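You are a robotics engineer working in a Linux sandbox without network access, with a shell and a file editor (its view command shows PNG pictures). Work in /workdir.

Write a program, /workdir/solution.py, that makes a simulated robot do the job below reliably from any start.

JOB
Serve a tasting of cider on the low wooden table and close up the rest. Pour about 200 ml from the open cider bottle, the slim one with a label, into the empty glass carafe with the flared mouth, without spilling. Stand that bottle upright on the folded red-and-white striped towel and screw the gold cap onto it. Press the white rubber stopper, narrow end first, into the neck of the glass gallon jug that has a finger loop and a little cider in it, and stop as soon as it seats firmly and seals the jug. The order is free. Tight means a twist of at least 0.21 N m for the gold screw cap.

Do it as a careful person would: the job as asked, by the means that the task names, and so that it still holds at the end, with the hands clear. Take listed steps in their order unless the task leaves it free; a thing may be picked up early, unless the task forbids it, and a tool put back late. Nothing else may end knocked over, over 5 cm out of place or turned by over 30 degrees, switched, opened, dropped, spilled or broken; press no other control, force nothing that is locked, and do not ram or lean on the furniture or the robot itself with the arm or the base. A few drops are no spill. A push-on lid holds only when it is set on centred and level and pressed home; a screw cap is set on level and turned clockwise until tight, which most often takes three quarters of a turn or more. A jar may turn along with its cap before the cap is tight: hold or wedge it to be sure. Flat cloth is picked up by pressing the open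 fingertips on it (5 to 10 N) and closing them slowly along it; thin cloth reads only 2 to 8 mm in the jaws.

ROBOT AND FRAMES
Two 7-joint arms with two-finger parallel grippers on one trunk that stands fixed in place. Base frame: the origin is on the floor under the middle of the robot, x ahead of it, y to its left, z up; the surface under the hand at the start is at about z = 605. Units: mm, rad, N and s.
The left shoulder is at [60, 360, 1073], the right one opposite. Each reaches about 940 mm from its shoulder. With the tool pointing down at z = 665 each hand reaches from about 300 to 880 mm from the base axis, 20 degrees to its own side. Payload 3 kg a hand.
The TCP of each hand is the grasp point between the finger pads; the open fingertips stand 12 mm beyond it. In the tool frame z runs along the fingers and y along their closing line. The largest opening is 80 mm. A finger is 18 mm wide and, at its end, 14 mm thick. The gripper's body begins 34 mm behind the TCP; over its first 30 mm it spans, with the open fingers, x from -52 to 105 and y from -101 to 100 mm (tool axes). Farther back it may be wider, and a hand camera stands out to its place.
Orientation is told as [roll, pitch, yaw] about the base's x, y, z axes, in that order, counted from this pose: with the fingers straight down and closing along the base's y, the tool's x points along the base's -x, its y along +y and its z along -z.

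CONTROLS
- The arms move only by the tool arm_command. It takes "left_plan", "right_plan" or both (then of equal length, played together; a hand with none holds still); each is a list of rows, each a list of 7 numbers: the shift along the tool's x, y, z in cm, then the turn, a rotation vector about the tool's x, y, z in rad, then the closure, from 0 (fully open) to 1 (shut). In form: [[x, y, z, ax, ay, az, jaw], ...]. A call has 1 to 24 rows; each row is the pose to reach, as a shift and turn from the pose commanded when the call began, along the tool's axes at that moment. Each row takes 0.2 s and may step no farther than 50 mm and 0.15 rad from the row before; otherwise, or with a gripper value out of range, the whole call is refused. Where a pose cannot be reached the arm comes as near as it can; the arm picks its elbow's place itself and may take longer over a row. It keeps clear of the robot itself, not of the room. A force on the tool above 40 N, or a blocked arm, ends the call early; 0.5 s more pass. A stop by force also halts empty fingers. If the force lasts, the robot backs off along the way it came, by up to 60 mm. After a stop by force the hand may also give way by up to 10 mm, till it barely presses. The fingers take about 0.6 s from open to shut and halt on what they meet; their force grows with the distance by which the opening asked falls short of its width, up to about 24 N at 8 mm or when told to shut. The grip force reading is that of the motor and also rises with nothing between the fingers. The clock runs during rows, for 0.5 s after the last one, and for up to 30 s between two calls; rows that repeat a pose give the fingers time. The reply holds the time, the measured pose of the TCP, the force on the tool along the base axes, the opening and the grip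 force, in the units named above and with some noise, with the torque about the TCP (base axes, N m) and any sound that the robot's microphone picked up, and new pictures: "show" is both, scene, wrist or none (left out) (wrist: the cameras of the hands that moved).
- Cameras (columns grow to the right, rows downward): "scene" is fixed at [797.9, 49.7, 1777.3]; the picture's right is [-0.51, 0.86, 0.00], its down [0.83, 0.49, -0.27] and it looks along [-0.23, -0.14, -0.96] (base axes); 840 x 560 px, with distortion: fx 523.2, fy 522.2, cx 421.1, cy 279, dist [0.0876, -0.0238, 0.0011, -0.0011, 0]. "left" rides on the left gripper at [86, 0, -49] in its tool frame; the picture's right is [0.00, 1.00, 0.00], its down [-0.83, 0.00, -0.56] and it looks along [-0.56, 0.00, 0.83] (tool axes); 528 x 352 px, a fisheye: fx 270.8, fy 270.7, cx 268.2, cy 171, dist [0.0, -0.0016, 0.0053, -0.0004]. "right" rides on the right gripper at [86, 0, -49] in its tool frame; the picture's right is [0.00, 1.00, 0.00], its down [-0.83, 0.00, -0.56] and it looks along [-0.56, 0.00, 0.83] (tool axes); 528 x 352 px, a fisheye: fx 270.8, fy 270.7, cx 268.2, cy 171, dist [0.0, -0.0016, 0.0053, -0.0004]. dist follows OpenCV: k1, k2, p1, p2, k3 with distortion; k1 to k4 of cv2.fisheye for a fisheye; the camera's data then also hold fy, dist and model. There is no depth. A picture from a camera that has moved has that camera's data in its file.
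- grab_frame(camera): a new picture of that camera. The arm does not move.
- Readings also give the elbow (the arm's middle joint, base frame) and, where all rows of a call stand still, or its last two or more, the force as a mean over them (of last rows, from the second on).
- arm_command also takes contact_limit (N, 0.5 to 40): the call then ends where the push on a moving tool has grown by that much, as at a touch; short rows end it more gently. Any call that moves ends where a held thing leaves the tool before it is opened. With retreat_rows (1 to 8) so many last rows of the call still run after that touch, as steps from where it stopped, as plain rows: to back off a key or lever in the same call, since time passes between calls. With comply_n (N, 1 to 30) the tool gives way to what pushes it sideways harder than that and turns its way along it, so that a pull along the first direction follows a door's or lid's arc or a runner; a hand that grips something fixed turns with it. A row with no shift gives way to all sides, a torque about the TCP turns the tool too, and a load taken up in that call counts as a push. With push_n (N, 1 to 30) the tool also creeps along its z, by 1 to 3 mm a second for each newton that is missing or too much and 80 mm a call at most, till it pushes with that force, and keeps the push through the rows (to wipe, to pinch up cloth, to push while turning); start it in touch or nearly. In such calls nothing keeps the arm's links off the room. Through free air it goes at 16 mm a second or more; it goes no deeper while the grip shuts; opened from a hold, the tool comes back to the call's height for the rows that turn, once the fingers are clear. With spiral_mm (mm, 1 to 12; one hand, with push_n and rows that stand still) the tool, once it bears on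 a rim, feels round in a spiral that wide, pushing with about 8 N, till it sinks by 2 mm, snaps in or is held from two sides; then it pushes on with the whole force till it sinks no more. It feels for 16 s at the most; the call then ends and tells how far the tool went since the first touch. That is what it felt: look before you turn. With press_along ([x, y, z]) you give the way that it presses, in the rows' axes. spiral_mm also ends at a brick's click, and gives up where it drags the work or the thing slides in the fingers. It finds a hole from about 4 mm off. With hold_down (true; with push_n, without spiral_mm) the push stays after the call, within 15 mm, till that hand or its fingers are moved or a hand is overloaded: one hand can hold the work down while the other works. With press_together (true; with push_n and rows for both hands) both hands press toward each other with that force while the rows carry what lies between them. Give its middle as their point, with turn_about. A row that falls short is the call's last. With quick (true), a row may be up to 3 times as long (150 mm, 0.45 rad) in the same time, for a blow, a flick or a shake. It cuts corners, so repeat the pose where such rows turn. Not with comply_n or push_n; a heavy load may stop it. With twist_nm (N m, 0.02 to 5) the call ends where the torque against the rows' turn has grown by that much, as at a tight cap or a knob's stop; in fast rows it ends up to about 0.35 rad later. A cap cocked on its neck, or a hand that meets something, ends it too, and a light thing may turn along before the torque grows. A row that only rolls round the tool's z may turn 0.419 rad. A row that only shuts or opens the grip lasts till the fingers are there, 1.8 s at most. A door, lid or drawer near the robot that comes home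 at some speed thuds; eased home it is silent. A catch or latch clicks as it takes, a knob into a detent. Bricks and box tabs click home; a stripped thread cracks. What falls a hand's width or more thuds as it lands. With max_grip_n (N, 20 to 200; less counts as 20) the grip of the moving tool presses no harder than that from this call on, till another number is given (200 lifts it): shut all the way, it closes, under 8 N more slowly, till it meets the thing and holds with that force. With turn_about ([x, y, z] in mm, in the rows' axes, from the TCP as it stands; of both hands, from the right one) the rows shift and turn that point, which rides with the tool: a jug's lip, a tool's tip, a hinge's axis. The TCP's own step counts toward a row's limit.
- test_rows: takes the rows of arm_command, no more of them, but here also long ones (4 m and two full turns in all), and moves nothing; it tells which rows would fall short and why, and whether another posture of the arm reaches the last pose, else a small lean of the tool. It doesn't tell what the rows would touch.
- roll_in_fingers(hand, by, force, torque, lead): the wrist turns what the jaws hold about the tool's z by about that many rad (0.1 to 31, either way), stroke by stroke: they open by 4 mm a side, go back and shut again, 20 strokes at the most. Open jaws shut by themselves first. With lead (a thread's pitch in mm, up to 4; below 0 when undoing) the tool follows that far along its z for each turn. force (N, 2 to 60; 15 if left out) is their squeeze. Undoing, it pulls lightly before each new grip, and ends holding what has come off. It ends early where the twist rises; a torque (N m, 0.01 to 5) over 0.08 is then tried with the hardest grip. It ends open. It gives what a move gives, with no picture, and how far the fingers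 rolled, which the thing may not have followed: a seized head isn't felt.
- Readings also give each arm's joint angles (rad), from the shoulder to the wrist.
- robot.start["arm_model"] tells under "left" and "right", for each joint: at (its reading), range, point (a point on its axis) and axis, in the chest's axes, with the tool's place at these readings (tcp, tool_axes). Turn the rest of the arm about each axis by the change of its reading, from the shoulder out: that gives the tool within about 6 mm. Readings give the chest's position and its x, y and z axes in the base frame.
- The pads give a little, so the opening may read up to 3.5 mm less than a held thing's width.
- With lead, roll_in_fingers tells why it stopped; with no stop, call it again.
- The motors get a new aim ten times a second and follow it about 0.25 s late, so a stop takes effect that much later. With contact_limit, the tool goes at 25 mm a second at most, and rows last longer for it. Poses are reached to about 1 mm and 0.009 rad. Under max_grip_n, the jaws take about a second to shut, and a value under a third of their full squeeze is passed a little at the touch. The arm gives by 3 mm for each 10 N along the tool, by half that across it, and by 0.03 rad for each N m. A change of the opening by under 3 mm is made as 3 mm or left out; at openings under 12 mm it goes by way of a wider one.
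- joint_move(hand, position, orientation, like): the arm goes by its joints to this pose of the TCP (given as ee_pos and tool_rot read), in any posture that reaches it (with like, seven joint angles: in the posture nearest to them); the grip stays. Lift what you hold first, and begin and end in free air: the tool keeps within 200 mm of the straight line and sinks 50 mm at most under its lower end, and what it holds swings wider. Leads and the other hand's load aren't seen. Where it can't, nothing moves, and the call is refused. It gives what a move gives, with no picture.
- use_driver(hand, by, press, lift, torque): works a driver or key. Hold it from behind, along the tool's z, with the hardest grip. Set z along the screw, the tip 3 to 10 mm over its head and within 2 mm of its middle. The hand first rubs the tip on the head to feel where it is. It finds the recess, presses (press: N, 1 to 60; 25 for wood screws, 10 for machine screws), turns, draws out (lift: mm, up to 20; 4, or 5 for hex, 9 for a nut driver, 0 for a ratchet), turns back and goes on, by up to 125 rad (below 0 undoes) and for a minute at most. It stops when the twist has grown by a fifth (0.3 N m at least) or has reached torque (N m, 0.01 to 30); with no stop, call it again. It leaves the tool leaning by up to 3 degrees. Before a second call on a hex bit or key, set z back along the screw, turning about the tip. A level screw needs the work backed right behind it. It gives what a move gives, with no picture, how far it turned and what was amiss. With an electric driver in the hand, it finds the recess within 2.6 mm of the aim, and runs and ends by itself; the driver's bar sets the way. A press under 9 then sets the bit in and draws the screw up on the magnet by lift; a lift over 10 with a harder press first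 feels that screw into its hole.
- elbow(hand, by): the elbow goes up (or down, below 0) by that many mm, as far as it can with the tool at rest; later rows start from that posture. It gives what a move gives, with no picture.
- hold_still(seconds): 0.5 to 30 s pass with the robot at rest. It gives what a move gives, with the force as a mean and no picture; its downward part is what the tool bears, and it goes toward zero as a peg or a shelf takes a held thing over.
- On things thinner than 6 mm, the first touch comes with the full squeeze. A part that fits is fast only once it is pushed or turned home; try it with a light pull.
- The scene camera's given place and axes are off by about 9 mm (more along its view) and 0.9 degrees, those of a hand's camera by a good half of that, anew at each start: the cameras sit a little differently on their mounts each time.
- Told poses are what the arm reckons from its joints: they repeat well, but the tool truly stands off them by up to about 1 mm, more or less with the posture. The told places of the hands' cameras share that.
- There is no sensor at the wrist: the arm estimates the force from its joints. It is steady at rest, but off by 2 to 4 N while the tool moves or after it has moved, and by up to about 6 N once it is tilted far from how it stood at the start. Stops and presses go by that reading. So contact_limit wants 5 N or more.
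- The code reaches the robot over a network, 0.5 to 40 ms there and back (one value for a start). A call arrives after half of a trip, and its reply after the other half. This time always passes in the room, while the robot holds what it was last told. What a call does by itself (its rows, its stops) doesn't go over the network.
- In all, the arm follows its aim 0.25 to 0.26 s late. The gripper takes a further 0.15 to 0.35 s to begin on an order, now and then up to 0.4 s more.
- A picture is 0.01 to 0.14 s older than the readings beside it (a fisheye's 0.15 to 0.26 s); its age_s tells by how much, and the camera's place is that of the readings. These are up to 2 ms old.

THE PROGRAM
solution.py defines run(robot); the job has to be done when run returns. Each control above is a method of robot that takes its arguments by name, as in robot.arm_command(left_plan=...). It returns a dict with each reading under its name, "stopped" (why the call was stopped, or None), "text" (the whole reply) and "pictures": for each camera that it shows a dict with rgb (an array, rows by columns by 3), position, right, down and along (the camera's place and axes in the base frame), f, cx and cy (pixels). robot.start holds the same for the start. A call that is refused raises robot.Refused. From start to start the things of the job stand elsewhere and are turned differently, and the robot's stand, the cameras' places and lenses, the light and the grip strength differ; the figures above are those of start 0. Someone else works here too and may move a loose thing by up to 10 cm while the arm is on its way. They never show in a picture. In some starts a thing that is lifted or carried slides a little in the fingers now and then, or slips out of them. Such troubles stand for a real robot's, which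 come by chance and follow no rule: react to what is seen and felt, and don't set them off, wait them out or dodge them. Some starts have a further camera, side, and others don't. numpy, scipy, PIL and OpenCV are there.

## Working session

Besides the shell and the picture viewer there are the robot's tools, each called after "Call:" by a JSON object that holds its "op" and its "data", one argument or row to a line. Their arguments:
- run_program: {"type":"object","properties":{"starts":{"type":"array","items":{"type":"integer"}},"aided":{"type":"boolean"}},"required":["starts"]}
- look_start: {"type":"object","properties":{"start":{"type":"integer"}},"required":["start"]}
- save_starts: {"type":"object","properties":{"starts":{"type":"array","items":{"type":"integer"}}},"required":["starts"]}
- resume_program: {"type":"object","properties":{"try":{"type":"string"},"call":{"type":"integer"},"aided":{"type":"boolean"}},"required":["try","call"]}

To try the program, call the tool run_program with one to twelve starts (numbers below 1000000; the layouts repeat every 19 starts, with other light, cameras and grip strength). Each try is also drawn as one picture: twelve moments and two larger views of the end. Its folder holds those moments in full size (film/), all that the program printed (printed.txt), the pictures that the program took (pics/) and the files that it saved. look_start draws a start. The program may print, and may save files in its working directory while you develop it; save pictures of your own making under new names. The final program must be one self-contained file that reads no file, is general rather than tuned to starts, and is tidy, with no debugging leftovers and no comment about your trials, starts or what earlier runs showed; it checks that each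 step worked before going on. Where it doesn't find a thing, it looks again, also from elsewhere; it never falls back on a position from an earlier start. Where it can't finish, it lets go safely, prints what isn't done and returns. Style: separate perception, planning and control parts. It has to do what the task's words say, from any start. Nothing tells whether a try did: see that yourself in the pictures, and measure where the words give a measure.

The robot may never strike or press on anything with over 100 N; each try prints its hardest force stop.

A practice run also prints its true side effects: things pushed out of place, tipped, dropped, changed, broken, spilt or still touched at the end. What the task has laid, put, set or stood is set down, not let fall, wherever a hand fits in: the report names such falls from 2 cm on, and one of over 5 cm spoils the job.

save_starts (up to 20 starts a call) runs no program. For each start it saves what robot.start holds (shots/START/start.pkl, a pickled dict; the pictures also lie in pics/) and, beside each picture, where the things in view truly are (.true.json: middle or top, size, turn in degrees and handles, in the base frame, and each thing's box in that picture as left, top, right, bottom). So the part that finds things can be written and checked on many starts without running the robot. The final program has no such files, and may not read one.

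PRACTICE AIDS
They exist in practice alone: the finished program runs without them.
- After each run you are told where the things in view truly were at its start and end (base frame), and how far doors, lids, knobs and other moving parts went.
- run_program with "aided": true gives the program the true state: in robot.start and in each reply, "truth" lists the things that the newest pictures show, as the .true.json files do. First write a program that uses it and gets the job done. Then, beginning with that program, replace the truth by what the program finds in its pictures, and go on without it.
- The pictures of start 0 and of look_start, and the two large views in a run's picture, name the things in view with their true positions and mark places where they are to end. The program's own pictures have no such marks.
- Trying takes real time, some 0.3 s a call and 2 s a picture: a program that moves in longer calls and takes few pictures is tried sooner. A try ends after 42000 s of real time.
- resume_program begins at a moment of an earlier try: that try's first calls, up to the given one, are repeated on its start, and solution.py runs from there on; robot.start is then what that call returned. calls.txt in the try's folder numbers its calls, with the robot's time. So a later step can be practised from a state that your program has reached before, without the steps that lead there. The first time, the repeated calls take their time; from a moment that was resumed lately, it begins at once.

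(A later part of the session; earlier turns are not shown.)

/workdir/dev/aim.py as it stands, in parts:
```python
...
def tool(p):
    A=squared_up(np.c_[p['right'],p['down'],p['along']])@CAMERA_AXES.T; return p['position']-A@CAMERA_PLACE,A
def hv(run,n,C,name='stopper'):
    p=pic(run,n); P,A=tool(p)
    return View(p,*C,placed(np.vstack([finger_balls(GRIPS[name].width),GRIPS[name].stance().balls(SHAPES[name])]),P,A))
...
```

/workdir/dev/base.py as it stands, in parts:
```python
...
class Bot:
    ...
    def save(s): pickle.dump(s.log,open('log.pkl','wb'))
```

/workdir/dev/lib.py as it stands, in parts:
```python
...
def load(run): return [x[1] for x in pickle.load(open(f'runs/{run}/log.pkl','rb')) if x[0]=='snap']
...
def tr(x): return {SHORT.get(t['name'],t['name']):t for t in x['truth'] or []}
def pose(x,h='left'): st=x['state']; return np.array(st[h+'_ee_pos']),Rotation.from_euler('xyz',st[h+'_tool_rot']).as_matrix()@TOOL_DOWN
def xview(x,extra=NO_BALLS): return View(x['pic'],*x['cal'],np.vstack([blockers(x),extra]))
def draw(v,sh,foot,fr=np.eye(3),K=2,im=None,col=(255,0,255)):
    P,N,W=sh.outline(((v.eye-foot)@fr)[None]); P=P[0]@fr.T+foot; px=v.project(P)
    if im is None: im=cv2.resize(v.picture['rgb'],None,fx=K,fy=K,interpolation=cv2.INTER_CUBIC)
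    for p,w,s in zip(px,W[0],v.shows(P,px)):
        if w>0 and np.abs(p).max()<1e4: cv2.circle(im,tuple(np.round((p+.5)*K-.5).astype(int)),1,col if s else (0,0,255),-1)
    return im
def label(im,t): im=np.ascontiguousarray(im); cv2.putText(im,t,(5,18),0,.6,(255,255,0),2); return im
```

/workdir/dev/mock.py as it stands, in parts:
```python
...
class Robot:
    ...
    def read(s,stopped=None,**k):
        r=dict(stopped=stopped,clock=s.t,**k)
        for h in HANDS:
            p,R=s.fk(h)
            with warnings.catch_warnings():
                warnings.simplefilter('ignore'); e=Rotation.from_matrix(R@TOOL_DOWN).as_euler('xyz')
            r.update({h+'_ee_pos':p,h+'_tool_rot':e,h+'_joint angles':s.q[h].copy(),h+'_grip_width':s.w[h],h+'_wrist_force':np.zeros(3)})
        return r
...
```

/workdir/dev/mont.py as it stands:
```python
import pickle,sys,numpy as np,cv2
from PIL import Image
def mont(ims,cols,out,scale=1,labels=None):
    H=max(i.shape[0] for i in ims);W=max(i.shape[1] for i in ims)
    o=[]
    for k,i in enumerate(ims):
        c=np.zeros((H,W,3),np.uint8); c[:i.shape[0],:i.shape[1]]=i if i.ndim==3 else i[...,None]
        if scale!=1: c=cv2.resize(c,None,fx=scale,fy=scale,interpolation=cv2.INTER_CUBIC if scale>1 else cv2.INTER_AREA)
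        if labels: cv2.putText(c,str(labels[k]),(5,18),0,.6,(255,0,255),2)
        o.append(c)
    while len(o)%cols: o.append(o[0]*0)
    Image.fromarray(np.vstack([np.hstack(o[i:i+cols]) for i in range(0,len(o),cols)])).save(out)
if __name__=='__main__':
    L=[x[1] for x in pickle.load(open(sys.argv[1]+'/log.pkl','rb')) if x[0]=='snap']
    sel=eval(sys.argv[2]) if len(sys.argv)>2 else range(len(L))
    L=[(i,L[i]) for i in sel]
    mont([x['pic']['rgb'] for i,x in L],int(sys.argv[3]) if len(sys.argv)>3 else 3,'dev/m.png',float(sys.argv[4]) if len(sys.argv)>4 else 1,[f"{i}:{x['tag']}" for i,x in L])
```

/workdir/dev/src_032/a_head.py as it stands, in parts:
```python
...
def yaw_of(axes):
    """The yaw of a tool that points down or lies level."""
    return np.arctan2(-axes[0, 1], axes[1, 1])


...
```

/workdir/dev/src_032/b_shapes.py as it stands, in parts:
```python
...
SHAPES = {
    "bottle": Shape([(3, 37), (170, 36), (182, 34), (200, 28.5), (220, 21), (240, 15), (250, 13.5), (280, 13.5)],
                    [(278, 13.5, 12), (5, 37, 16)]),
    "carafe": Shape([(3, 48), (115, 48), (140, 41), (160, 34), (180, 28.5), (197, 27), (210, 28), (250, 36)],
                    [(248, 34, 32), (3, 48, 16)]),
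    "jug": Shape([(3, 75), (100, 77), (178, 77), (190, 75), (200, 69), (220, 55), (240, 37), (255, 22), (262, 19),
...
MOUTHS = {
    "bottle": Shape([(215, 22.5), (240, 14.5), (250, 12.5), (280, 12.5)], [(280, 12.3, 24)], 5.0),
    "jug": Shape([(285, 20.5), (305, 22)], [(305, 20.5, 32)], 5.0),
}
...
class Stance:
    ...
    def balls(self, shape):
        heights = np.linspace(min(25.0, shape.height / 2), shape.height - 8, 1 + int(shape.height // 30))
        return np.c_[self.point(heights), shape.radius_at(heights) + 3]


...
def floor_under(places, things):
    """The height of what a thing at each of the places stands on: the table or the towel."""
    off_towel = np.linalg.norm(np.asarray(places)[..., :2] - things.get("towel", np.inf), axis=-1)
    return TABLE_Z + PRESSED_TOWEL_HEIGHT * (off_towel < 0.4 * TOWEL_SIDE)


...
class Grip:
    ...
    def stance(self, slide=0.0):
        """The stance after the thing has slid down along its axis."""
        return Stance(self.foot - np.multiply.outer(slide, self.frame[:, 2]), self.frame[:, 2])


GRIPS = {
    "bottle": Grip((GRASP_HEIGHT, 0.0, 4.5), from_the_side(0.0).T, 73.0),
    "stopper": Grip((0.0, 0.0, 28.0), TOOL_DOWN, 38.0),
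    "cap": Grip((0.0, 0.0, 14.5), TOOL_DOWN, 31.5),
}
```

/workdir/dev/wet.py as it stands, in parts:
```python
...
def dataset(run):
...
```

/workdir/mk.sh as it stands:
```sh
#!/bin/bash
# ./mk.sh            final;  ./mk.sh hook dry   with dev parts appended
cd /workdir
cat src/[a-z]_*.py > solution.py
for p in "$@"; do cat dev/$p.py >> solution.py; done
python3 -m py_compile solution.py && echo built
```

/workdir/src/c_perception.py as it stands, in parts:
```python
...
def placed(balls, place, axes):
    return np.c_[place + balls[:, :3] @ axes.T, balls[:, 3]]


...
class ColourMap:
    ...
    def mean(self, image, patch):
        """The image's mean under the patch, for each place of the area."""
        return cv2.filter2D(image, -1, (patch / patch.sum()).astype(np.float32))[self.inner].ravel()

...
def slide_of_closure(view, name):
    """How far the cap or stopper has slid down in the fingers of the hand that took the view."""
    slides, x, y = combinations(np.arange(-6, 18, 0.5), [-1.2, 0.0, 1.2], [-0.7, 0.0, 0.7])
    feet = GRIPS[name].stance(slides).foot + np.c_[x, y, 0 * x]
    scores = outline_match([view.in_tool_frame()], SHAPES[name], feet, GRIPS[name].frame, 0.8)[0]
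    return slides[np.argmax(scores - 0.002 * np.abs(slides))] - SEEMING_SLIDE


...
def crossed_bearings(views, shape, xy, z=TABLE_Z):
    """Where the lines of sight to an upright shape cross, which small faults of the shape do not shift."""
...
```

```bash
cd /workdir && cat > /tmp/b.py <<'EOF'
exec(open('/workdir/dev/lib.py').read())
R={'stopper':[],'cap':[]}
for f in sorted(glob.glob('runs/03[01]_*/log.pkl')):
    run=f.split('/')[1]; L=load(run)
    for name,ves,step in(('stopper','jug','stopper_jug'),('cap','bottle','cap_bottle')):
        S=[x for x in L if x['cam']=='right' and x['gripped'].get('right')==name]
        looks=[x for x in S if 'review<find_rim' in x['tag']][:3 if name=='stopper' else 2]; dep=[x for x in S if 'depth' in x['tag']]
        if not looks or not dep: continue
        def vw(x): return xview(x,placed(GRIPS[name].stance(x['slides']['right']).balls(SHAPES[name]),*pose(x,'right')))
        xy=looks[0]['places'][ves]; z=floor_under(xy,looks[0]['places'])
        m=crossed_bearings([vw(x) for x in looks],MOUTHS[ves],xy,z).xy
        P,A=pose(looks[-1],'right'); T=[tr(x)[ves]['centre'] for x in looks if ves in tr(x)]
        aim=(A.T@np.r_[m-np.mean(T,0)[:2],0])[:2]
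        inh=np.mean([pose(x,'right')[1].T@(np.array(tr(x)[name]['centre'])-pose(x,'right')[0]) for x in S if x['n']<=looks[-1]['n'] and name in tr(x)],0)
        tilt=[tr(x)[name]['tilt'] for x in looks if name in tr(x)]
        ds=[np.r_[(A.T@np.r_[(pose(x,'right')[0]+pose(x,'right')[1]@GRIPS[name].foot)[:2]-m,0])[:2],pose(x,'right')[0][2]-z+605] for x in dep[:2]]
        R[name].append((run,round(np.degrees(yaw_of(A))),aim,inh,tilt,ds))
for name in R:
    print(name)
    for r in R[name]: print(r[0][:3],r[0][9:],r[1],'aim-true',r[2].round(1),'inhand',r[3].round(1),r[4],'foot-aim',*[d.round(1) for d in r[5]])
    print('mean aim',np.mean([r[2] for r in R[name]],0),np.std([r[2] for r in R[name]],0),'inhand',np.median([r[3] for r in R[name]],0),np.std([r[3] for r in R[name]],0))
EOF
python3 /tmp/b.py
```

```text
stopper
030 200 180 aim-true [-0.1  0. ] inhand [-0.6  0.3 10.4] [0, 0, 0] foot-aim [  0.6   0.5 925.4]
030 210 -160 aim-true [ 0.8 -0.4] inhand [-0.3  0.3 11.5] [0, 1, 1] foot-aim [ -0.6   0.2 926.6]
030 211 -170 aim-true [-1.7  0.6] inhand [-1.2  0.  11.3] [1, 1, 1] foot-aim [  1.1  -0.3 937.4] [  3.6   0.4 926. ]
030 212 180 aim-true [0.  0.5] inhand [-0.3 -0.1 11.3] [1, 1, 1] foot-aim [  0.3   0.  926.2]
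030 213 -170 aim-true [ 1.4 -0.4] inhand [-0.5 -0.  11.6] [1, 0, 1] foot-aim [ -0.6  -0.5 926.3]
030 214 -160 aim-true [ 1.4 -0.6] inhand [-0.8 -0.2 10.9] [0, 0, 0] foot-aim [ -0.8   0.5 925.9]
030 215 140 aim-true [0.4 0.7] inhand [-0.1 -0.  10.1] [0, 0, 0] foot-aim [  0.1   0.1 925.5]
030 216 -160 aim-true [ 1.3 -0.2] inhand [-1.5 -0.1 11.2] [0, 0, 1] foot-aim [  0.2   0.  925.9]
030 217 180 aim-true [-0.2 -0. ] inhand [-0.6  0.2 10.8] [0, 0, 1] foot-aim [  0.6   1.  925.8]
030 218 -150 aim-true [0.1 0.1] inhand [-0.4  0.1 10.9] [1, 0, 1] foot-aim [  0.5  -0.3 925.7]
030 219 180 aim-true [0.9 0.4] inhand [-0.5 -0.3 11.5] [0, 0, 0] foot-aim [ -0.7  -0.4 926.4]
030 300 -160 aim-true [-0.5  0.3] inhand [-1.   0.1 11.4] [0, 0, 0] foot-aim [  0.2  -0.2 937.8] [  2.1  -0.5 926.1]
031 211 -170 aim-true [-0.8  0. ] inhand [-1.2  0.  11.8] [0, 1, 0] foot-aim [  1.4   0.3 925.9]
031 215 140 aim-true [0.1 0.1] inhand [-0.4  0.2 12.3] [0, 0, 0] foot-aim [  0.3  -0.2 927.1]
031 220 110 aim-true [ 0.8 -1. ] inhand [ 0.6 -0.1 10.9] [0, 0, 0] foot-aim [ -0.6   0.5 925.6]
031 221 -130 aim-true [-0.4 -0.2] inhand [-0.2 -0.  11. ] [0, 0, 1] foot-aim [ -0.1   0.2 926. ]
031 222 130 aim-true [0.4 0.7] inhand [-0.2  0.3 11.8] [0, 0, 0] foot-aim [  0.3  -0.7 926.9]
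031 223 110 aim-true [ 0.6 -0.3] inhand [-0.7  0.  10.7] [0, 0, 0] foot-aim [ -0.1   0.4 925.6]
031 226 180 aim-true [0.2 0.3] inhand [-1.7  0.2 10.8] [1, 1, 1] foot-aim [  0.7  -0.4 925.9]
031 227 -180 aim-true [1.3 0.2] inhand [ 1.  -0.1 12.4] [1, 0, 1] foot-aim [ -0.2  -0.2 932.6]
031 228 -160 aim-true [1.8 0. ] inhand [-0.8 -0.  11.3] [0, 0, 0] foot-aim [ -0.1  -0.3 926.2]
031 229 -160 aim-true [0.8 0. ] inhand [-0.5  0.2 10.8] [0, 0, 0] foot-aim [ -0.    0.  925.5]
031 234 140 aim-true [ 0.4 -0.1] inhand [ 0.   0.4 10.1] [0, 1, 0] foot-aim [ -0.1  -0.2 925.5]
031 253 140 aim-true [0.2 0.3] inhand [-0.8  0.3 10.9] [0, 0, 0] foot-aim [  0.5  -0.2 926.3]
mean aim [0.38 0.04] [0.77 0.4 ] inhand [-0.5   0.05 11.08] [0.58 0.17 0.57]
cap
030 200 140 aim-true [1.  0.7] inhand [-0.5  0.1  6.3] [0, 0] foot-aim [ -0.7   0.1 889.6]
030 210 140 aim-true [-0.7 -1.9] inhand [-0.1  0.  10.5] [0, 1] foot-aim [ -0.6  -0.4 903.3] [  0.5   1.8 893.6]
030 211 160 aim-true [0.3 1.4] inhand [-2.1  0.2  6.7] [1, 0] foot-aim [ -0.2  -0.4 899.9] [  0.4   0.1 894.3]
030 212 150 aim-true [-1.   0.8] inhand [0.4 0.3 6.5] [0, 0] foot-aim [  0.4  -0.2 889.6]
030 213 130 aim-true [-1.6 -2.6] inhand [ 1.2 -0.8  8.3] [0, 0] foot-aim [  0.2  -0.2 905.5] [ -0.5   1.6 895.6]
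030 214 90 aim-true [-0.3  1.1] inhand [-1.1 -0.5  9.9] [0, 0] foot-aim [ -0.7  -0.4 902.9] [  0.6  -0.6 892.7]
030 215 110 aim-true [1.6 1. ] inhand [0.6 0.4 6.4] [0, 0] foot-aim [ -0.4  -0.4 899. ] [  0.4  -1.7 892.9]
030 216 170 aim-true [ 0.3 -1.1] inhand [ 0.5 -0.  10.6] [0, 0] foot-aim [  0.3  -0.4 903.9] [ -0.9   0.7 893.8]
030 217 170 aim-true [ 2.7 -1.2] inhand [-0.2  0.4  6.3] [1, 0] foot-aim [  0.7   0.1 899.5] [ -2.2   0.4 889.6]
030 218 120 aim-true [1.9 0.1] inhand [-0.4  0.3  5.8] [0, 0] foot-aim [ -0.   -0.6 898.8] [ -1.1   0.4 888.9]
030 219 90 aim-true [ 0.8 -1.2] inhand [-0.4  0.  11.1] [0, 0] foot-aim [ -0.4   0.7 904.2] [ -1.2   1.4 894.5]
030 300 150 aim-true [ 0.  -0.3] inhand [ 0.9 -0.3 10.1] [0, 0] foot-aim [  0.4  -0.2 903.1] [ -1.5   0.3 893.3]
031 211 160 aim-true [2.2 0.7] inhand [-1.7  0.   7.5] [0, 1] foot-aim [  0.6  -0.  890.8]
031 215 160 aim-true [0.9 0.6] inhand [0.5 0.5 5.9] [1, 0] foot-aim [  1.7  -0.1 901.3] [  1.2  -0.4 893.1]
031 220 110 aim-true [ 1.7 -1.9] inhand [-1.  -0.2  7.1] [0, 0] foot-aim [  1.6  -0.1 900.3] [ -1.6   2.1 890.4]
031 221 150 aim-true [-1.1  1.4] inhand [-0.   0.2  7.1] [1, 1] foot-aim [  2.6  -0.2 901.1] [  1.1  -0.9 890.8]
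031 222 110 aim-true [ 1.2 -0.9] inhand [-1.  -0.1  6.6] [0, 0] foot-aim [ -2.4  -0.2 899.9] [  0.    0.9 889.9]
031 223 150 aim-true [-0.6  0.3] inhand [ 0.  -0.2  6.4] [1, 0] foot-aim [ -2.1   0.2 899.3] [  0.6   0.1 889.5]
031 226 90 aim-true [ 1.7 -0.9] inhand [-0.7  0.4  6. ] [0, 0] foot-aim [  1.8   0.  899.2] [ -1.5   1.1 889.1]
031 227 130 aim-true [ 0.2 -3.3] inhand [ 1.1 -0.   6.1] [0, 0] foot-aim [  2.6  -0.2 899.3] [ -1.    3.  889.5]
031 228 150 aim-true [-0.9  1.2] inhand [ 0.9 -0.6  6.3] [0, 1] foot-aim [ -2.4  -0.2 899.4] [ -0.5  -0.8 889.5]
031 229 140 aim-true [-0.5  0.3] inhand [0.8 0.5 6.5] [0, 0] foot-aim [ -3.3  -0.6 899.6] [ -0.3  -0.2 889.8]
031 234 160 aim-true [1.4 0.4] inhand [0.1 0.2 5.9] [1, 1] foot-aim [ -1.    0.1 891.5]
031 253 160 aim-true [1.3 1.8] inhand [-0.8  0.4  5.7] [0, 1] foot-aim [  1.2  -0.1 899.4] [  1.9  -1.5 889. ]
mean aim [ 0.52 -0.14] [1.16 1.35] inhand [-0.06  0.05  6.49] [0.86 0.34 1.71]
```

```bash
cd /workdir && ./mk.sh && cp solution.py dev/solution_v5.py && rm -rf dev/src_v5 && cp -r src dev/src_v5 && awk 'length>120' solution.py | wc -l && sed -n '/^def cider_in_carafe/,/^# ---/p' solution.py && cat > dev/ends.py <<'EOF'
import sys,numpy as np
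from PIL import Image
Image.fromarray(np.vstack([np.array(Image.open(f'/workdir/runs/{r}/film.png').convert('RGB'))[600:] for r in sys.argv[1:]])).save('/tmp/ends.png')
EOF
python3 dev/ends.py 034_start30{4,6,7}
```

```text
built
0
def cider_in_carafe(walls, empty_walls):
    """The volume in the carafe, from where its walls differ from how they looked when it was empty.

    Seen from a little above, the amber of the near wall deepens steadily from the floor up to the surface.
    The surface's far edge evens out the waves, but can be trusted only against a plain background.
    """
    heights, (near, far) = WALL_HEIGHTS, walls - empty_walls
    exposure = np.median(near[:10], 0)
    amber, shade = (near - exposure) @ [1, 0, -1], -(far - exposure).mean(1)
    peak = np.argmax(amber - 0.008 * np.maximum(heights - CARAFE_FLOOR, 0))
    rising = (heights < heights[peak]) & (amber > 0.06) & (amber < 0.3)
    if amber[peak] < 0.3 or rising.sum() < 3:
        return 200 * float(np.clip(amber[heights < 25].max() - 0.03, 0, 0.3))
    floor = np.clip(np.polyfit(amber[rising], heights[rising], 1)[1], CARAFE_FLOOR - 5, CARAFE_FLOOR + 5)
    level = steepest_drop(amber, heights[peak], heights[peak] + 14)
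    far_edge = level + FAR_EDGE_RISE
    if np.ptp(empty_walls[1, np.abs(heights - far_edge) < 8].mean(1)) < 0.15:
        level += 0.4 * (steepest_drop(shade, far_edge - 6, far_edge + 6) - far_edge)
    return np.pi * CARAFE_BORE ** 2 * (level - floor + 0.4) / 1000


# ----------------------------------------------------------------------------------------------
```

View /tmp/ends.png

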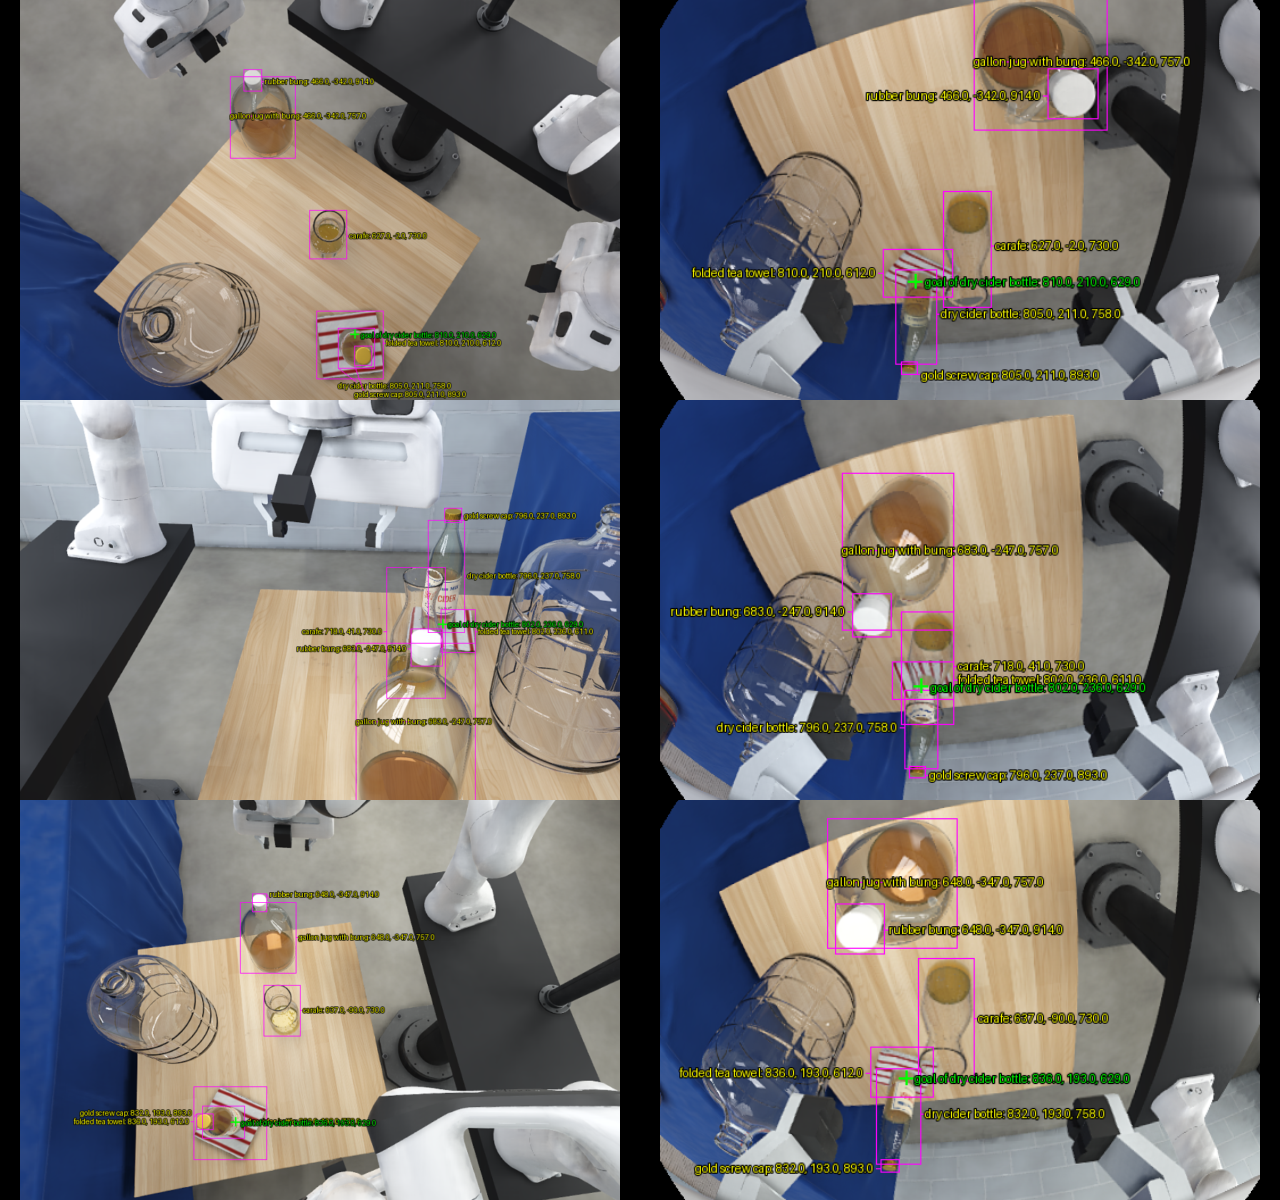

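Call:
{"op": "run_program", "data": {
  "starts": [308,309,310,311]
}}

```text
start 308: the program ran to its end; ended at 379 s after 265 calls; force stops 0; side effects: none; picture: runs/035_start308/film.png
truly, at the start (base frame, mm): dry cider bottle middle [562.0, 260.0, 745.0], turned 91.0 degrees; carafe middle [654.0, -3.0, 730.0], turned -159.0 degrees; folded tea towel middle [842.0, 209.0, 613.0], turned -68.0 degrees; gallon jug with bung middle [685.0, -188.0, 757.0], turned 107.0 degrees
truly, at the end (base frame, mm): dry cider bottle middle [840.0, 205.0, 758.0], turned 140.0 degrees; carafe middle [654.0, -3.0, 730.0], turned -159.0 degrees; folded tea towel middle [842.0, 209.0, 612.0], turned -68.0 degrees; gallon jug with bung middle [685.0, -188.0, 757.0], turned 107.0 degrees; rubber bung middle [685.0, -188.0, 914.0], turned 61.0 degrees; gold screw cap middle [840.0, 205.0, 893.0], turned 110.0 degrees
The carafe holds about 194 ml.

start 309: the program ran to its end; ended at 383 s after 276 calls; force stops 0; side effects: none; picture: runs/035_start309/film.png
truly, at the start (base frame, mm): dry cider bottle middle [370.0, 182.0, 745.0], turned 143.0 degrees; carafe middle [669.0, 16.0, 730.0], turned 153.0 degrees; folded tea towel middle [815.0, 231.0, 613.0], turned -107.0 degrees; gallon jug with bung middle [393.0, -252.0, 757.0], turned 42.0 degrees
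truly, at the end (base frame, mm): dry cider bottle middle [813.0, 229.0, 758.0], turned -145.0 degrees; carafe middle [669.0, 16.0, 730.0], turned 153.0 degrees; folded tea towel middle [815.0, 231.0, 612.0], turned -107.0 degrees; gallon jug with bung middle [393.0, -252.0, 757.0], turned 42.0 degrees; rubber bung middle [393.0, -252.0, 914.0], turned 69.0 degrees; gold screw cap middle [813.0, 229.0, 893.0], turned 112.0 degrees
The carafe holds about 197 ml.
Starting afresh: the towel is not where it was.

start 310: the program ran to its end; ended at 368 s after 262 calls; force stops 0; side effects: cider/cap was dropped, not set down; picture: runs/035_start310/film.png
truly, at the start (base frame, mm): dry cider bottle middle [522.0, -32.0, 745.0], turned 92.0 degrees; carafe middle [564.0, -144.0, 730.0], turned -74.0 degrees; folded tea towel middle [595.0, 116.0, 613.0], turned 173.0 degrees; gallon jug with bung middle [549.0, -337.0, 757.0], turned -170.0 degrees
truly, at the end (base frame, mm): dry cider bottle middle [591.0, 121.0, 759.0], turned 98.0 degrees; carafe middle [564.0, -144.0, 730.0], turned -74.0 degrees; folded tea towel middle [597.0, 114.0, 612.0], turned 173.0 degrees; gallon jug with bung middle [549.0, -337.0, 757.0], turned -170.0 degrees; rubber bung middle [549.0, -337.0, 914.0], turned 61.0 degrees
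The carafe holds about 197 ml.

start 311: the program ran to its end; ended at 366 s after 263 calls; force stops 0; side effects: none; picture: runs/035_start311/film.png
truly, at the start (base frame, mm): dry cider bottle middle [528.0, 143.0, 745.0], turned -116.0 degrees; carafe middle [544.0, 9.0, 730.0], turned 29.0 degrees; folded tea towel middle [808.0, 183.0, 613.0], turned 18.0 degrees; gallon jug with bung middle [399.0, -299.0, 757.0], turned -69.0 degrees
truly, at the end (base frame, mm): dry cider bottle middle [808.0, 177.0, 758.0], turned -60.0 degrees; carafe middle [544.0, 9.0, 730.0], turned 29.0 degrees; folded tea towel middle [808.0, 183.0, 611.0], turned 18.0 degrees; gallon jug with bung middle [399.0, -299.0, 757.0], turned -69.0 degrees; rubber bung middle [399.0, -299.0, 914.0], turned 65.0 degrees; gold screw cap middle [808.0, 177.0, 893.0], turned 174.0 degrees
The carafe holds about 206 ml.
```

```bash
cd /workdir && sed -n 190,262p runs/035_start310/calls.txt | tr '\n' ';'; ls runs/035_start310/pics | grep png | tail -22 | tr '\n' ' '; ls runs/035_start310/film
```

```text
190 233.0 s arm_command;191 234.7 s joint_move;192 236.3 s joint_move;193 237.3 s hold_still;194 237.4 s grab_frame;195 242.4 s arm_command;196 243.4 s hold_still;197 243.4 s grab_frame;198 247.5 s arm_command;199 249.1 s arm_command;200 250.5 s arm_command;201 252.8 s arm_command;202 253.5 s arm_command;203 255.0 s arm_command;204 257.1 s joint_move;205 258.6 s joint_move;206 260.2 s joint_move;207 261.2 s hold_still;208 261.2 s grab_frame;209 263.7 s arm_command;210 264.7 s hold_still;211 264.7 s grab_frame;212 267.1 s arm_command;213 268.1 s hold_still;214 268.1 s grab_frame;215 269.4 s arm_command;216 270.1 s arm_command;217 272.6 s arm_command;218 274.4 s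 arm_command;219 276.1 s arm_command;220 276.1 s grab_frame;221 279.4 s arm_command;222 279.4 s grab_frame;223 281.1 s joint_move;224 282.5 s joint_move;225 283.3 s arm_command;226 284.3 s hold_still;227 284.3 s grab_frame;228 287.8 s arm_command;229 288.8 s hold_still;230 288.8 s grab_frame;231 289.0 s grab_frame;232 291.5 s arm_command;233 292.2 s arm_command;234 292.9 s arm_command;235 293.6 s arm_command;236 296.2 s arm_command;237 296.3 s grab_frame;238 302.7 s arm_command;239 302.7 s grab_frame;240 304.2 s arm_command;241 308.1 s arm_command;242 309.8 s arm_command;243 311.4 s arm_command;244 315.3 s arm_command;245 316.8 s arm_command;246 316.8 s grab_frame;247 346.2 s roll_in_fingers;248 347.8 s arm_command;249 349.3 s arm_command;250 351.6 s arm_command;251 353.2 s arm_command;252 354.9 s arm_command;253 356.4 s arm_command;254 358.2 s joint_move;255 359.9 s joint_move;256 361.5 s joint_move;257 362.5 s hold_still;258 362.5 s grab_frame;259 362.5 s grab_frame;260 364.6 s arm_command;261 366.7 s joint_move;262 368.3 s joint_move;199_right.png 201_right.png 203_right.png 205_right.png 207_right.png 209_right.png 212_right.png 219_right.png 223_right.png 235_right.png 238_right.png 241_right.png 248_right.png 250_right.png 255_right.png 259_right.png 260_right.png 266_right.png 268_right.png 276_right.png 289_left.png 290_right.png 00_0s.png
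01_20s.png
02_47s.png
03_89s.png
04_109s.png
05_129s.png
06_152s.png
07_180s.png
08_212s.png
09_257s.png
10_304s.png
11_368s.png
```

View /workdir/runs/035_start310/film.png

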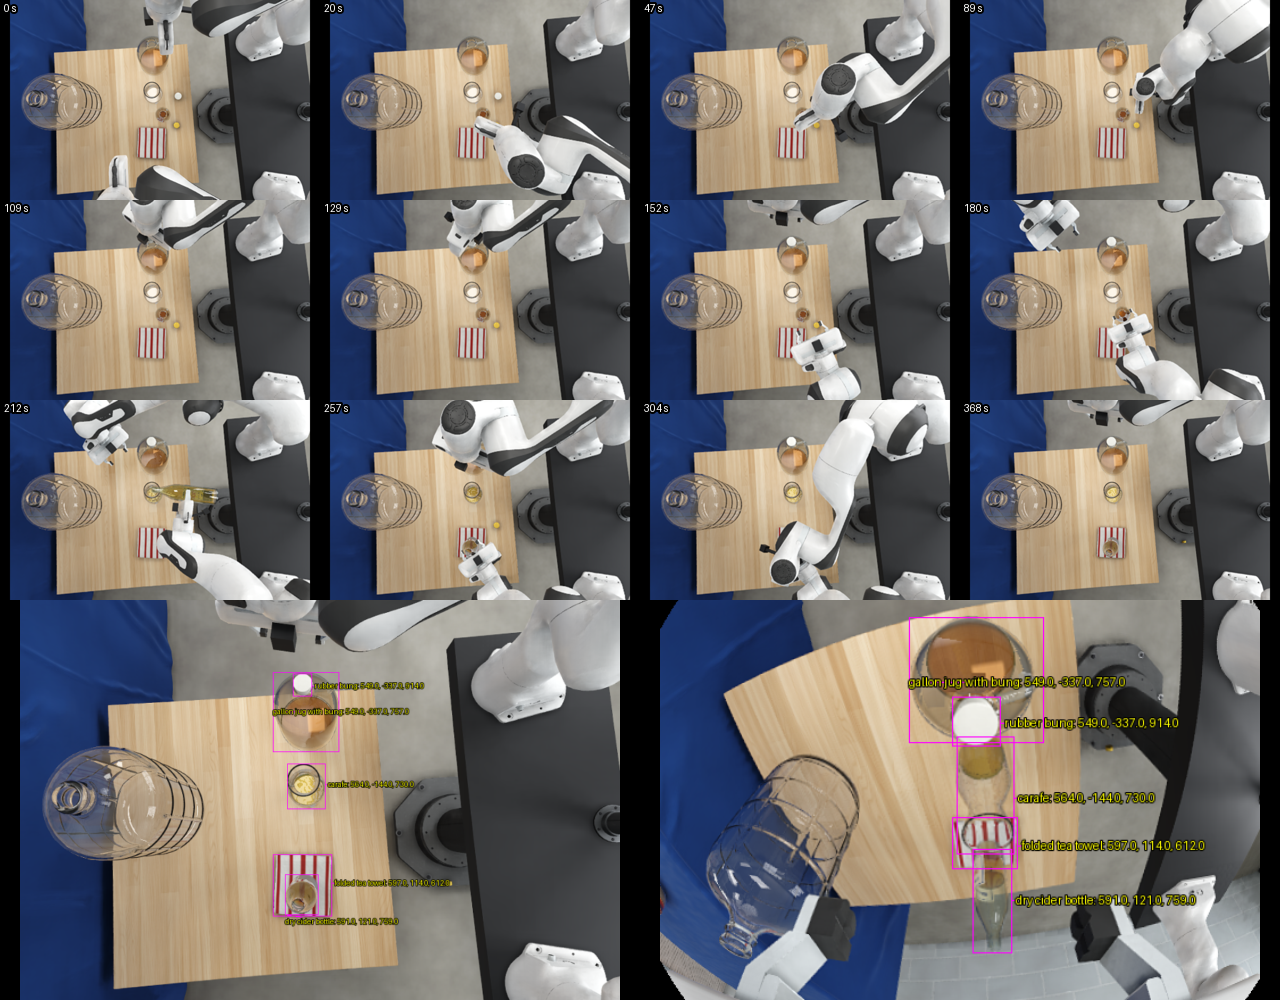

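```bash
cd /workdir && python3 - <<'EOF'
import json
w=json.load(open('/workdir/dev/wet.json')); w.update({"035_start308":[654,-3],"035_start309":[669,16],"035_start310":[564,-144],"035_start311":[544,9]}); json.dump(w,open('/workdir/dev/wet.json','w'))
EOF
cat > /tmp/m.py <<'EOF'
exec(open('/workdir/dev/aim.py').read().split("if __name__")[0])
run='035_start310'; C=dataset(run)['cal']; ims=[]
for n in ['241','248','250','255','259','260','266','268','276']:
    v=hv(run,n+'_right',C,'cap'); P,A=tool(v.picture); s=slide_of_closure(v,'cap')
    print(n,P,np.degrees(yaw_of(A)).round(1),A[:,2],'slide',round(s,1))
    im=draw(v,SHAPES['cap'],P+A@GRIPS['cap'].stance(s).foot,A@GRIPS['cap'].frame,K=3,col=(0,255,0))
    ims.append(label(im[330:1056,460:1150],n))
vs=[hv(run,n+'_right',C,'cap') for n in('255','259')]
print(crossed_bearings(vs,MOUTHS['bottle'],tool(vs[0].picture)[0][:2],618.))
Image.fromarray(np.vstack([np.hstack(ims[i:i+3]) for i in(0,3,6)])).resize((1552,1633)).save('/tmp/m.png')
EOF
python3 /tmp/m.py
```

```text
241 [449.41  29.45 689.93] 29.9 [-0. -0. -1.] slide -7.3
248 [448.15  28.88 669.12] 30.0 [-0.  0. -1.] slide -0.3
250 [ 449.64   29.07 1000.3 ] 30.0 [-0.  0. -1.] slide -0.3
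255 [594.57 116.81 957.01] 69.8 [ 0. -0. -1.] slide -0.3
259 [594.49 117.55 957.55] 160.0 [-0. -0. -1.] slide -0.3
260 [594.49 117.55 957.55] 160.0 [-0. -0. -1.] slide -0.3
266 [591.01 118.75 914.91] 160.0 [-0. -0. -1.] slide -0.8
268 [590.27 117.53 908.71] 159.2 [ 0.01 -0.02 -1.  ] slide -1.3
276 [590.47 117.76 902.31] 159.4 [-0.    0.01 -1.  ] slide 4.2
Sighting(xy=array([590.71, 117.5 ]), score=np.float64(1.5499806924716943), shown=2)
```

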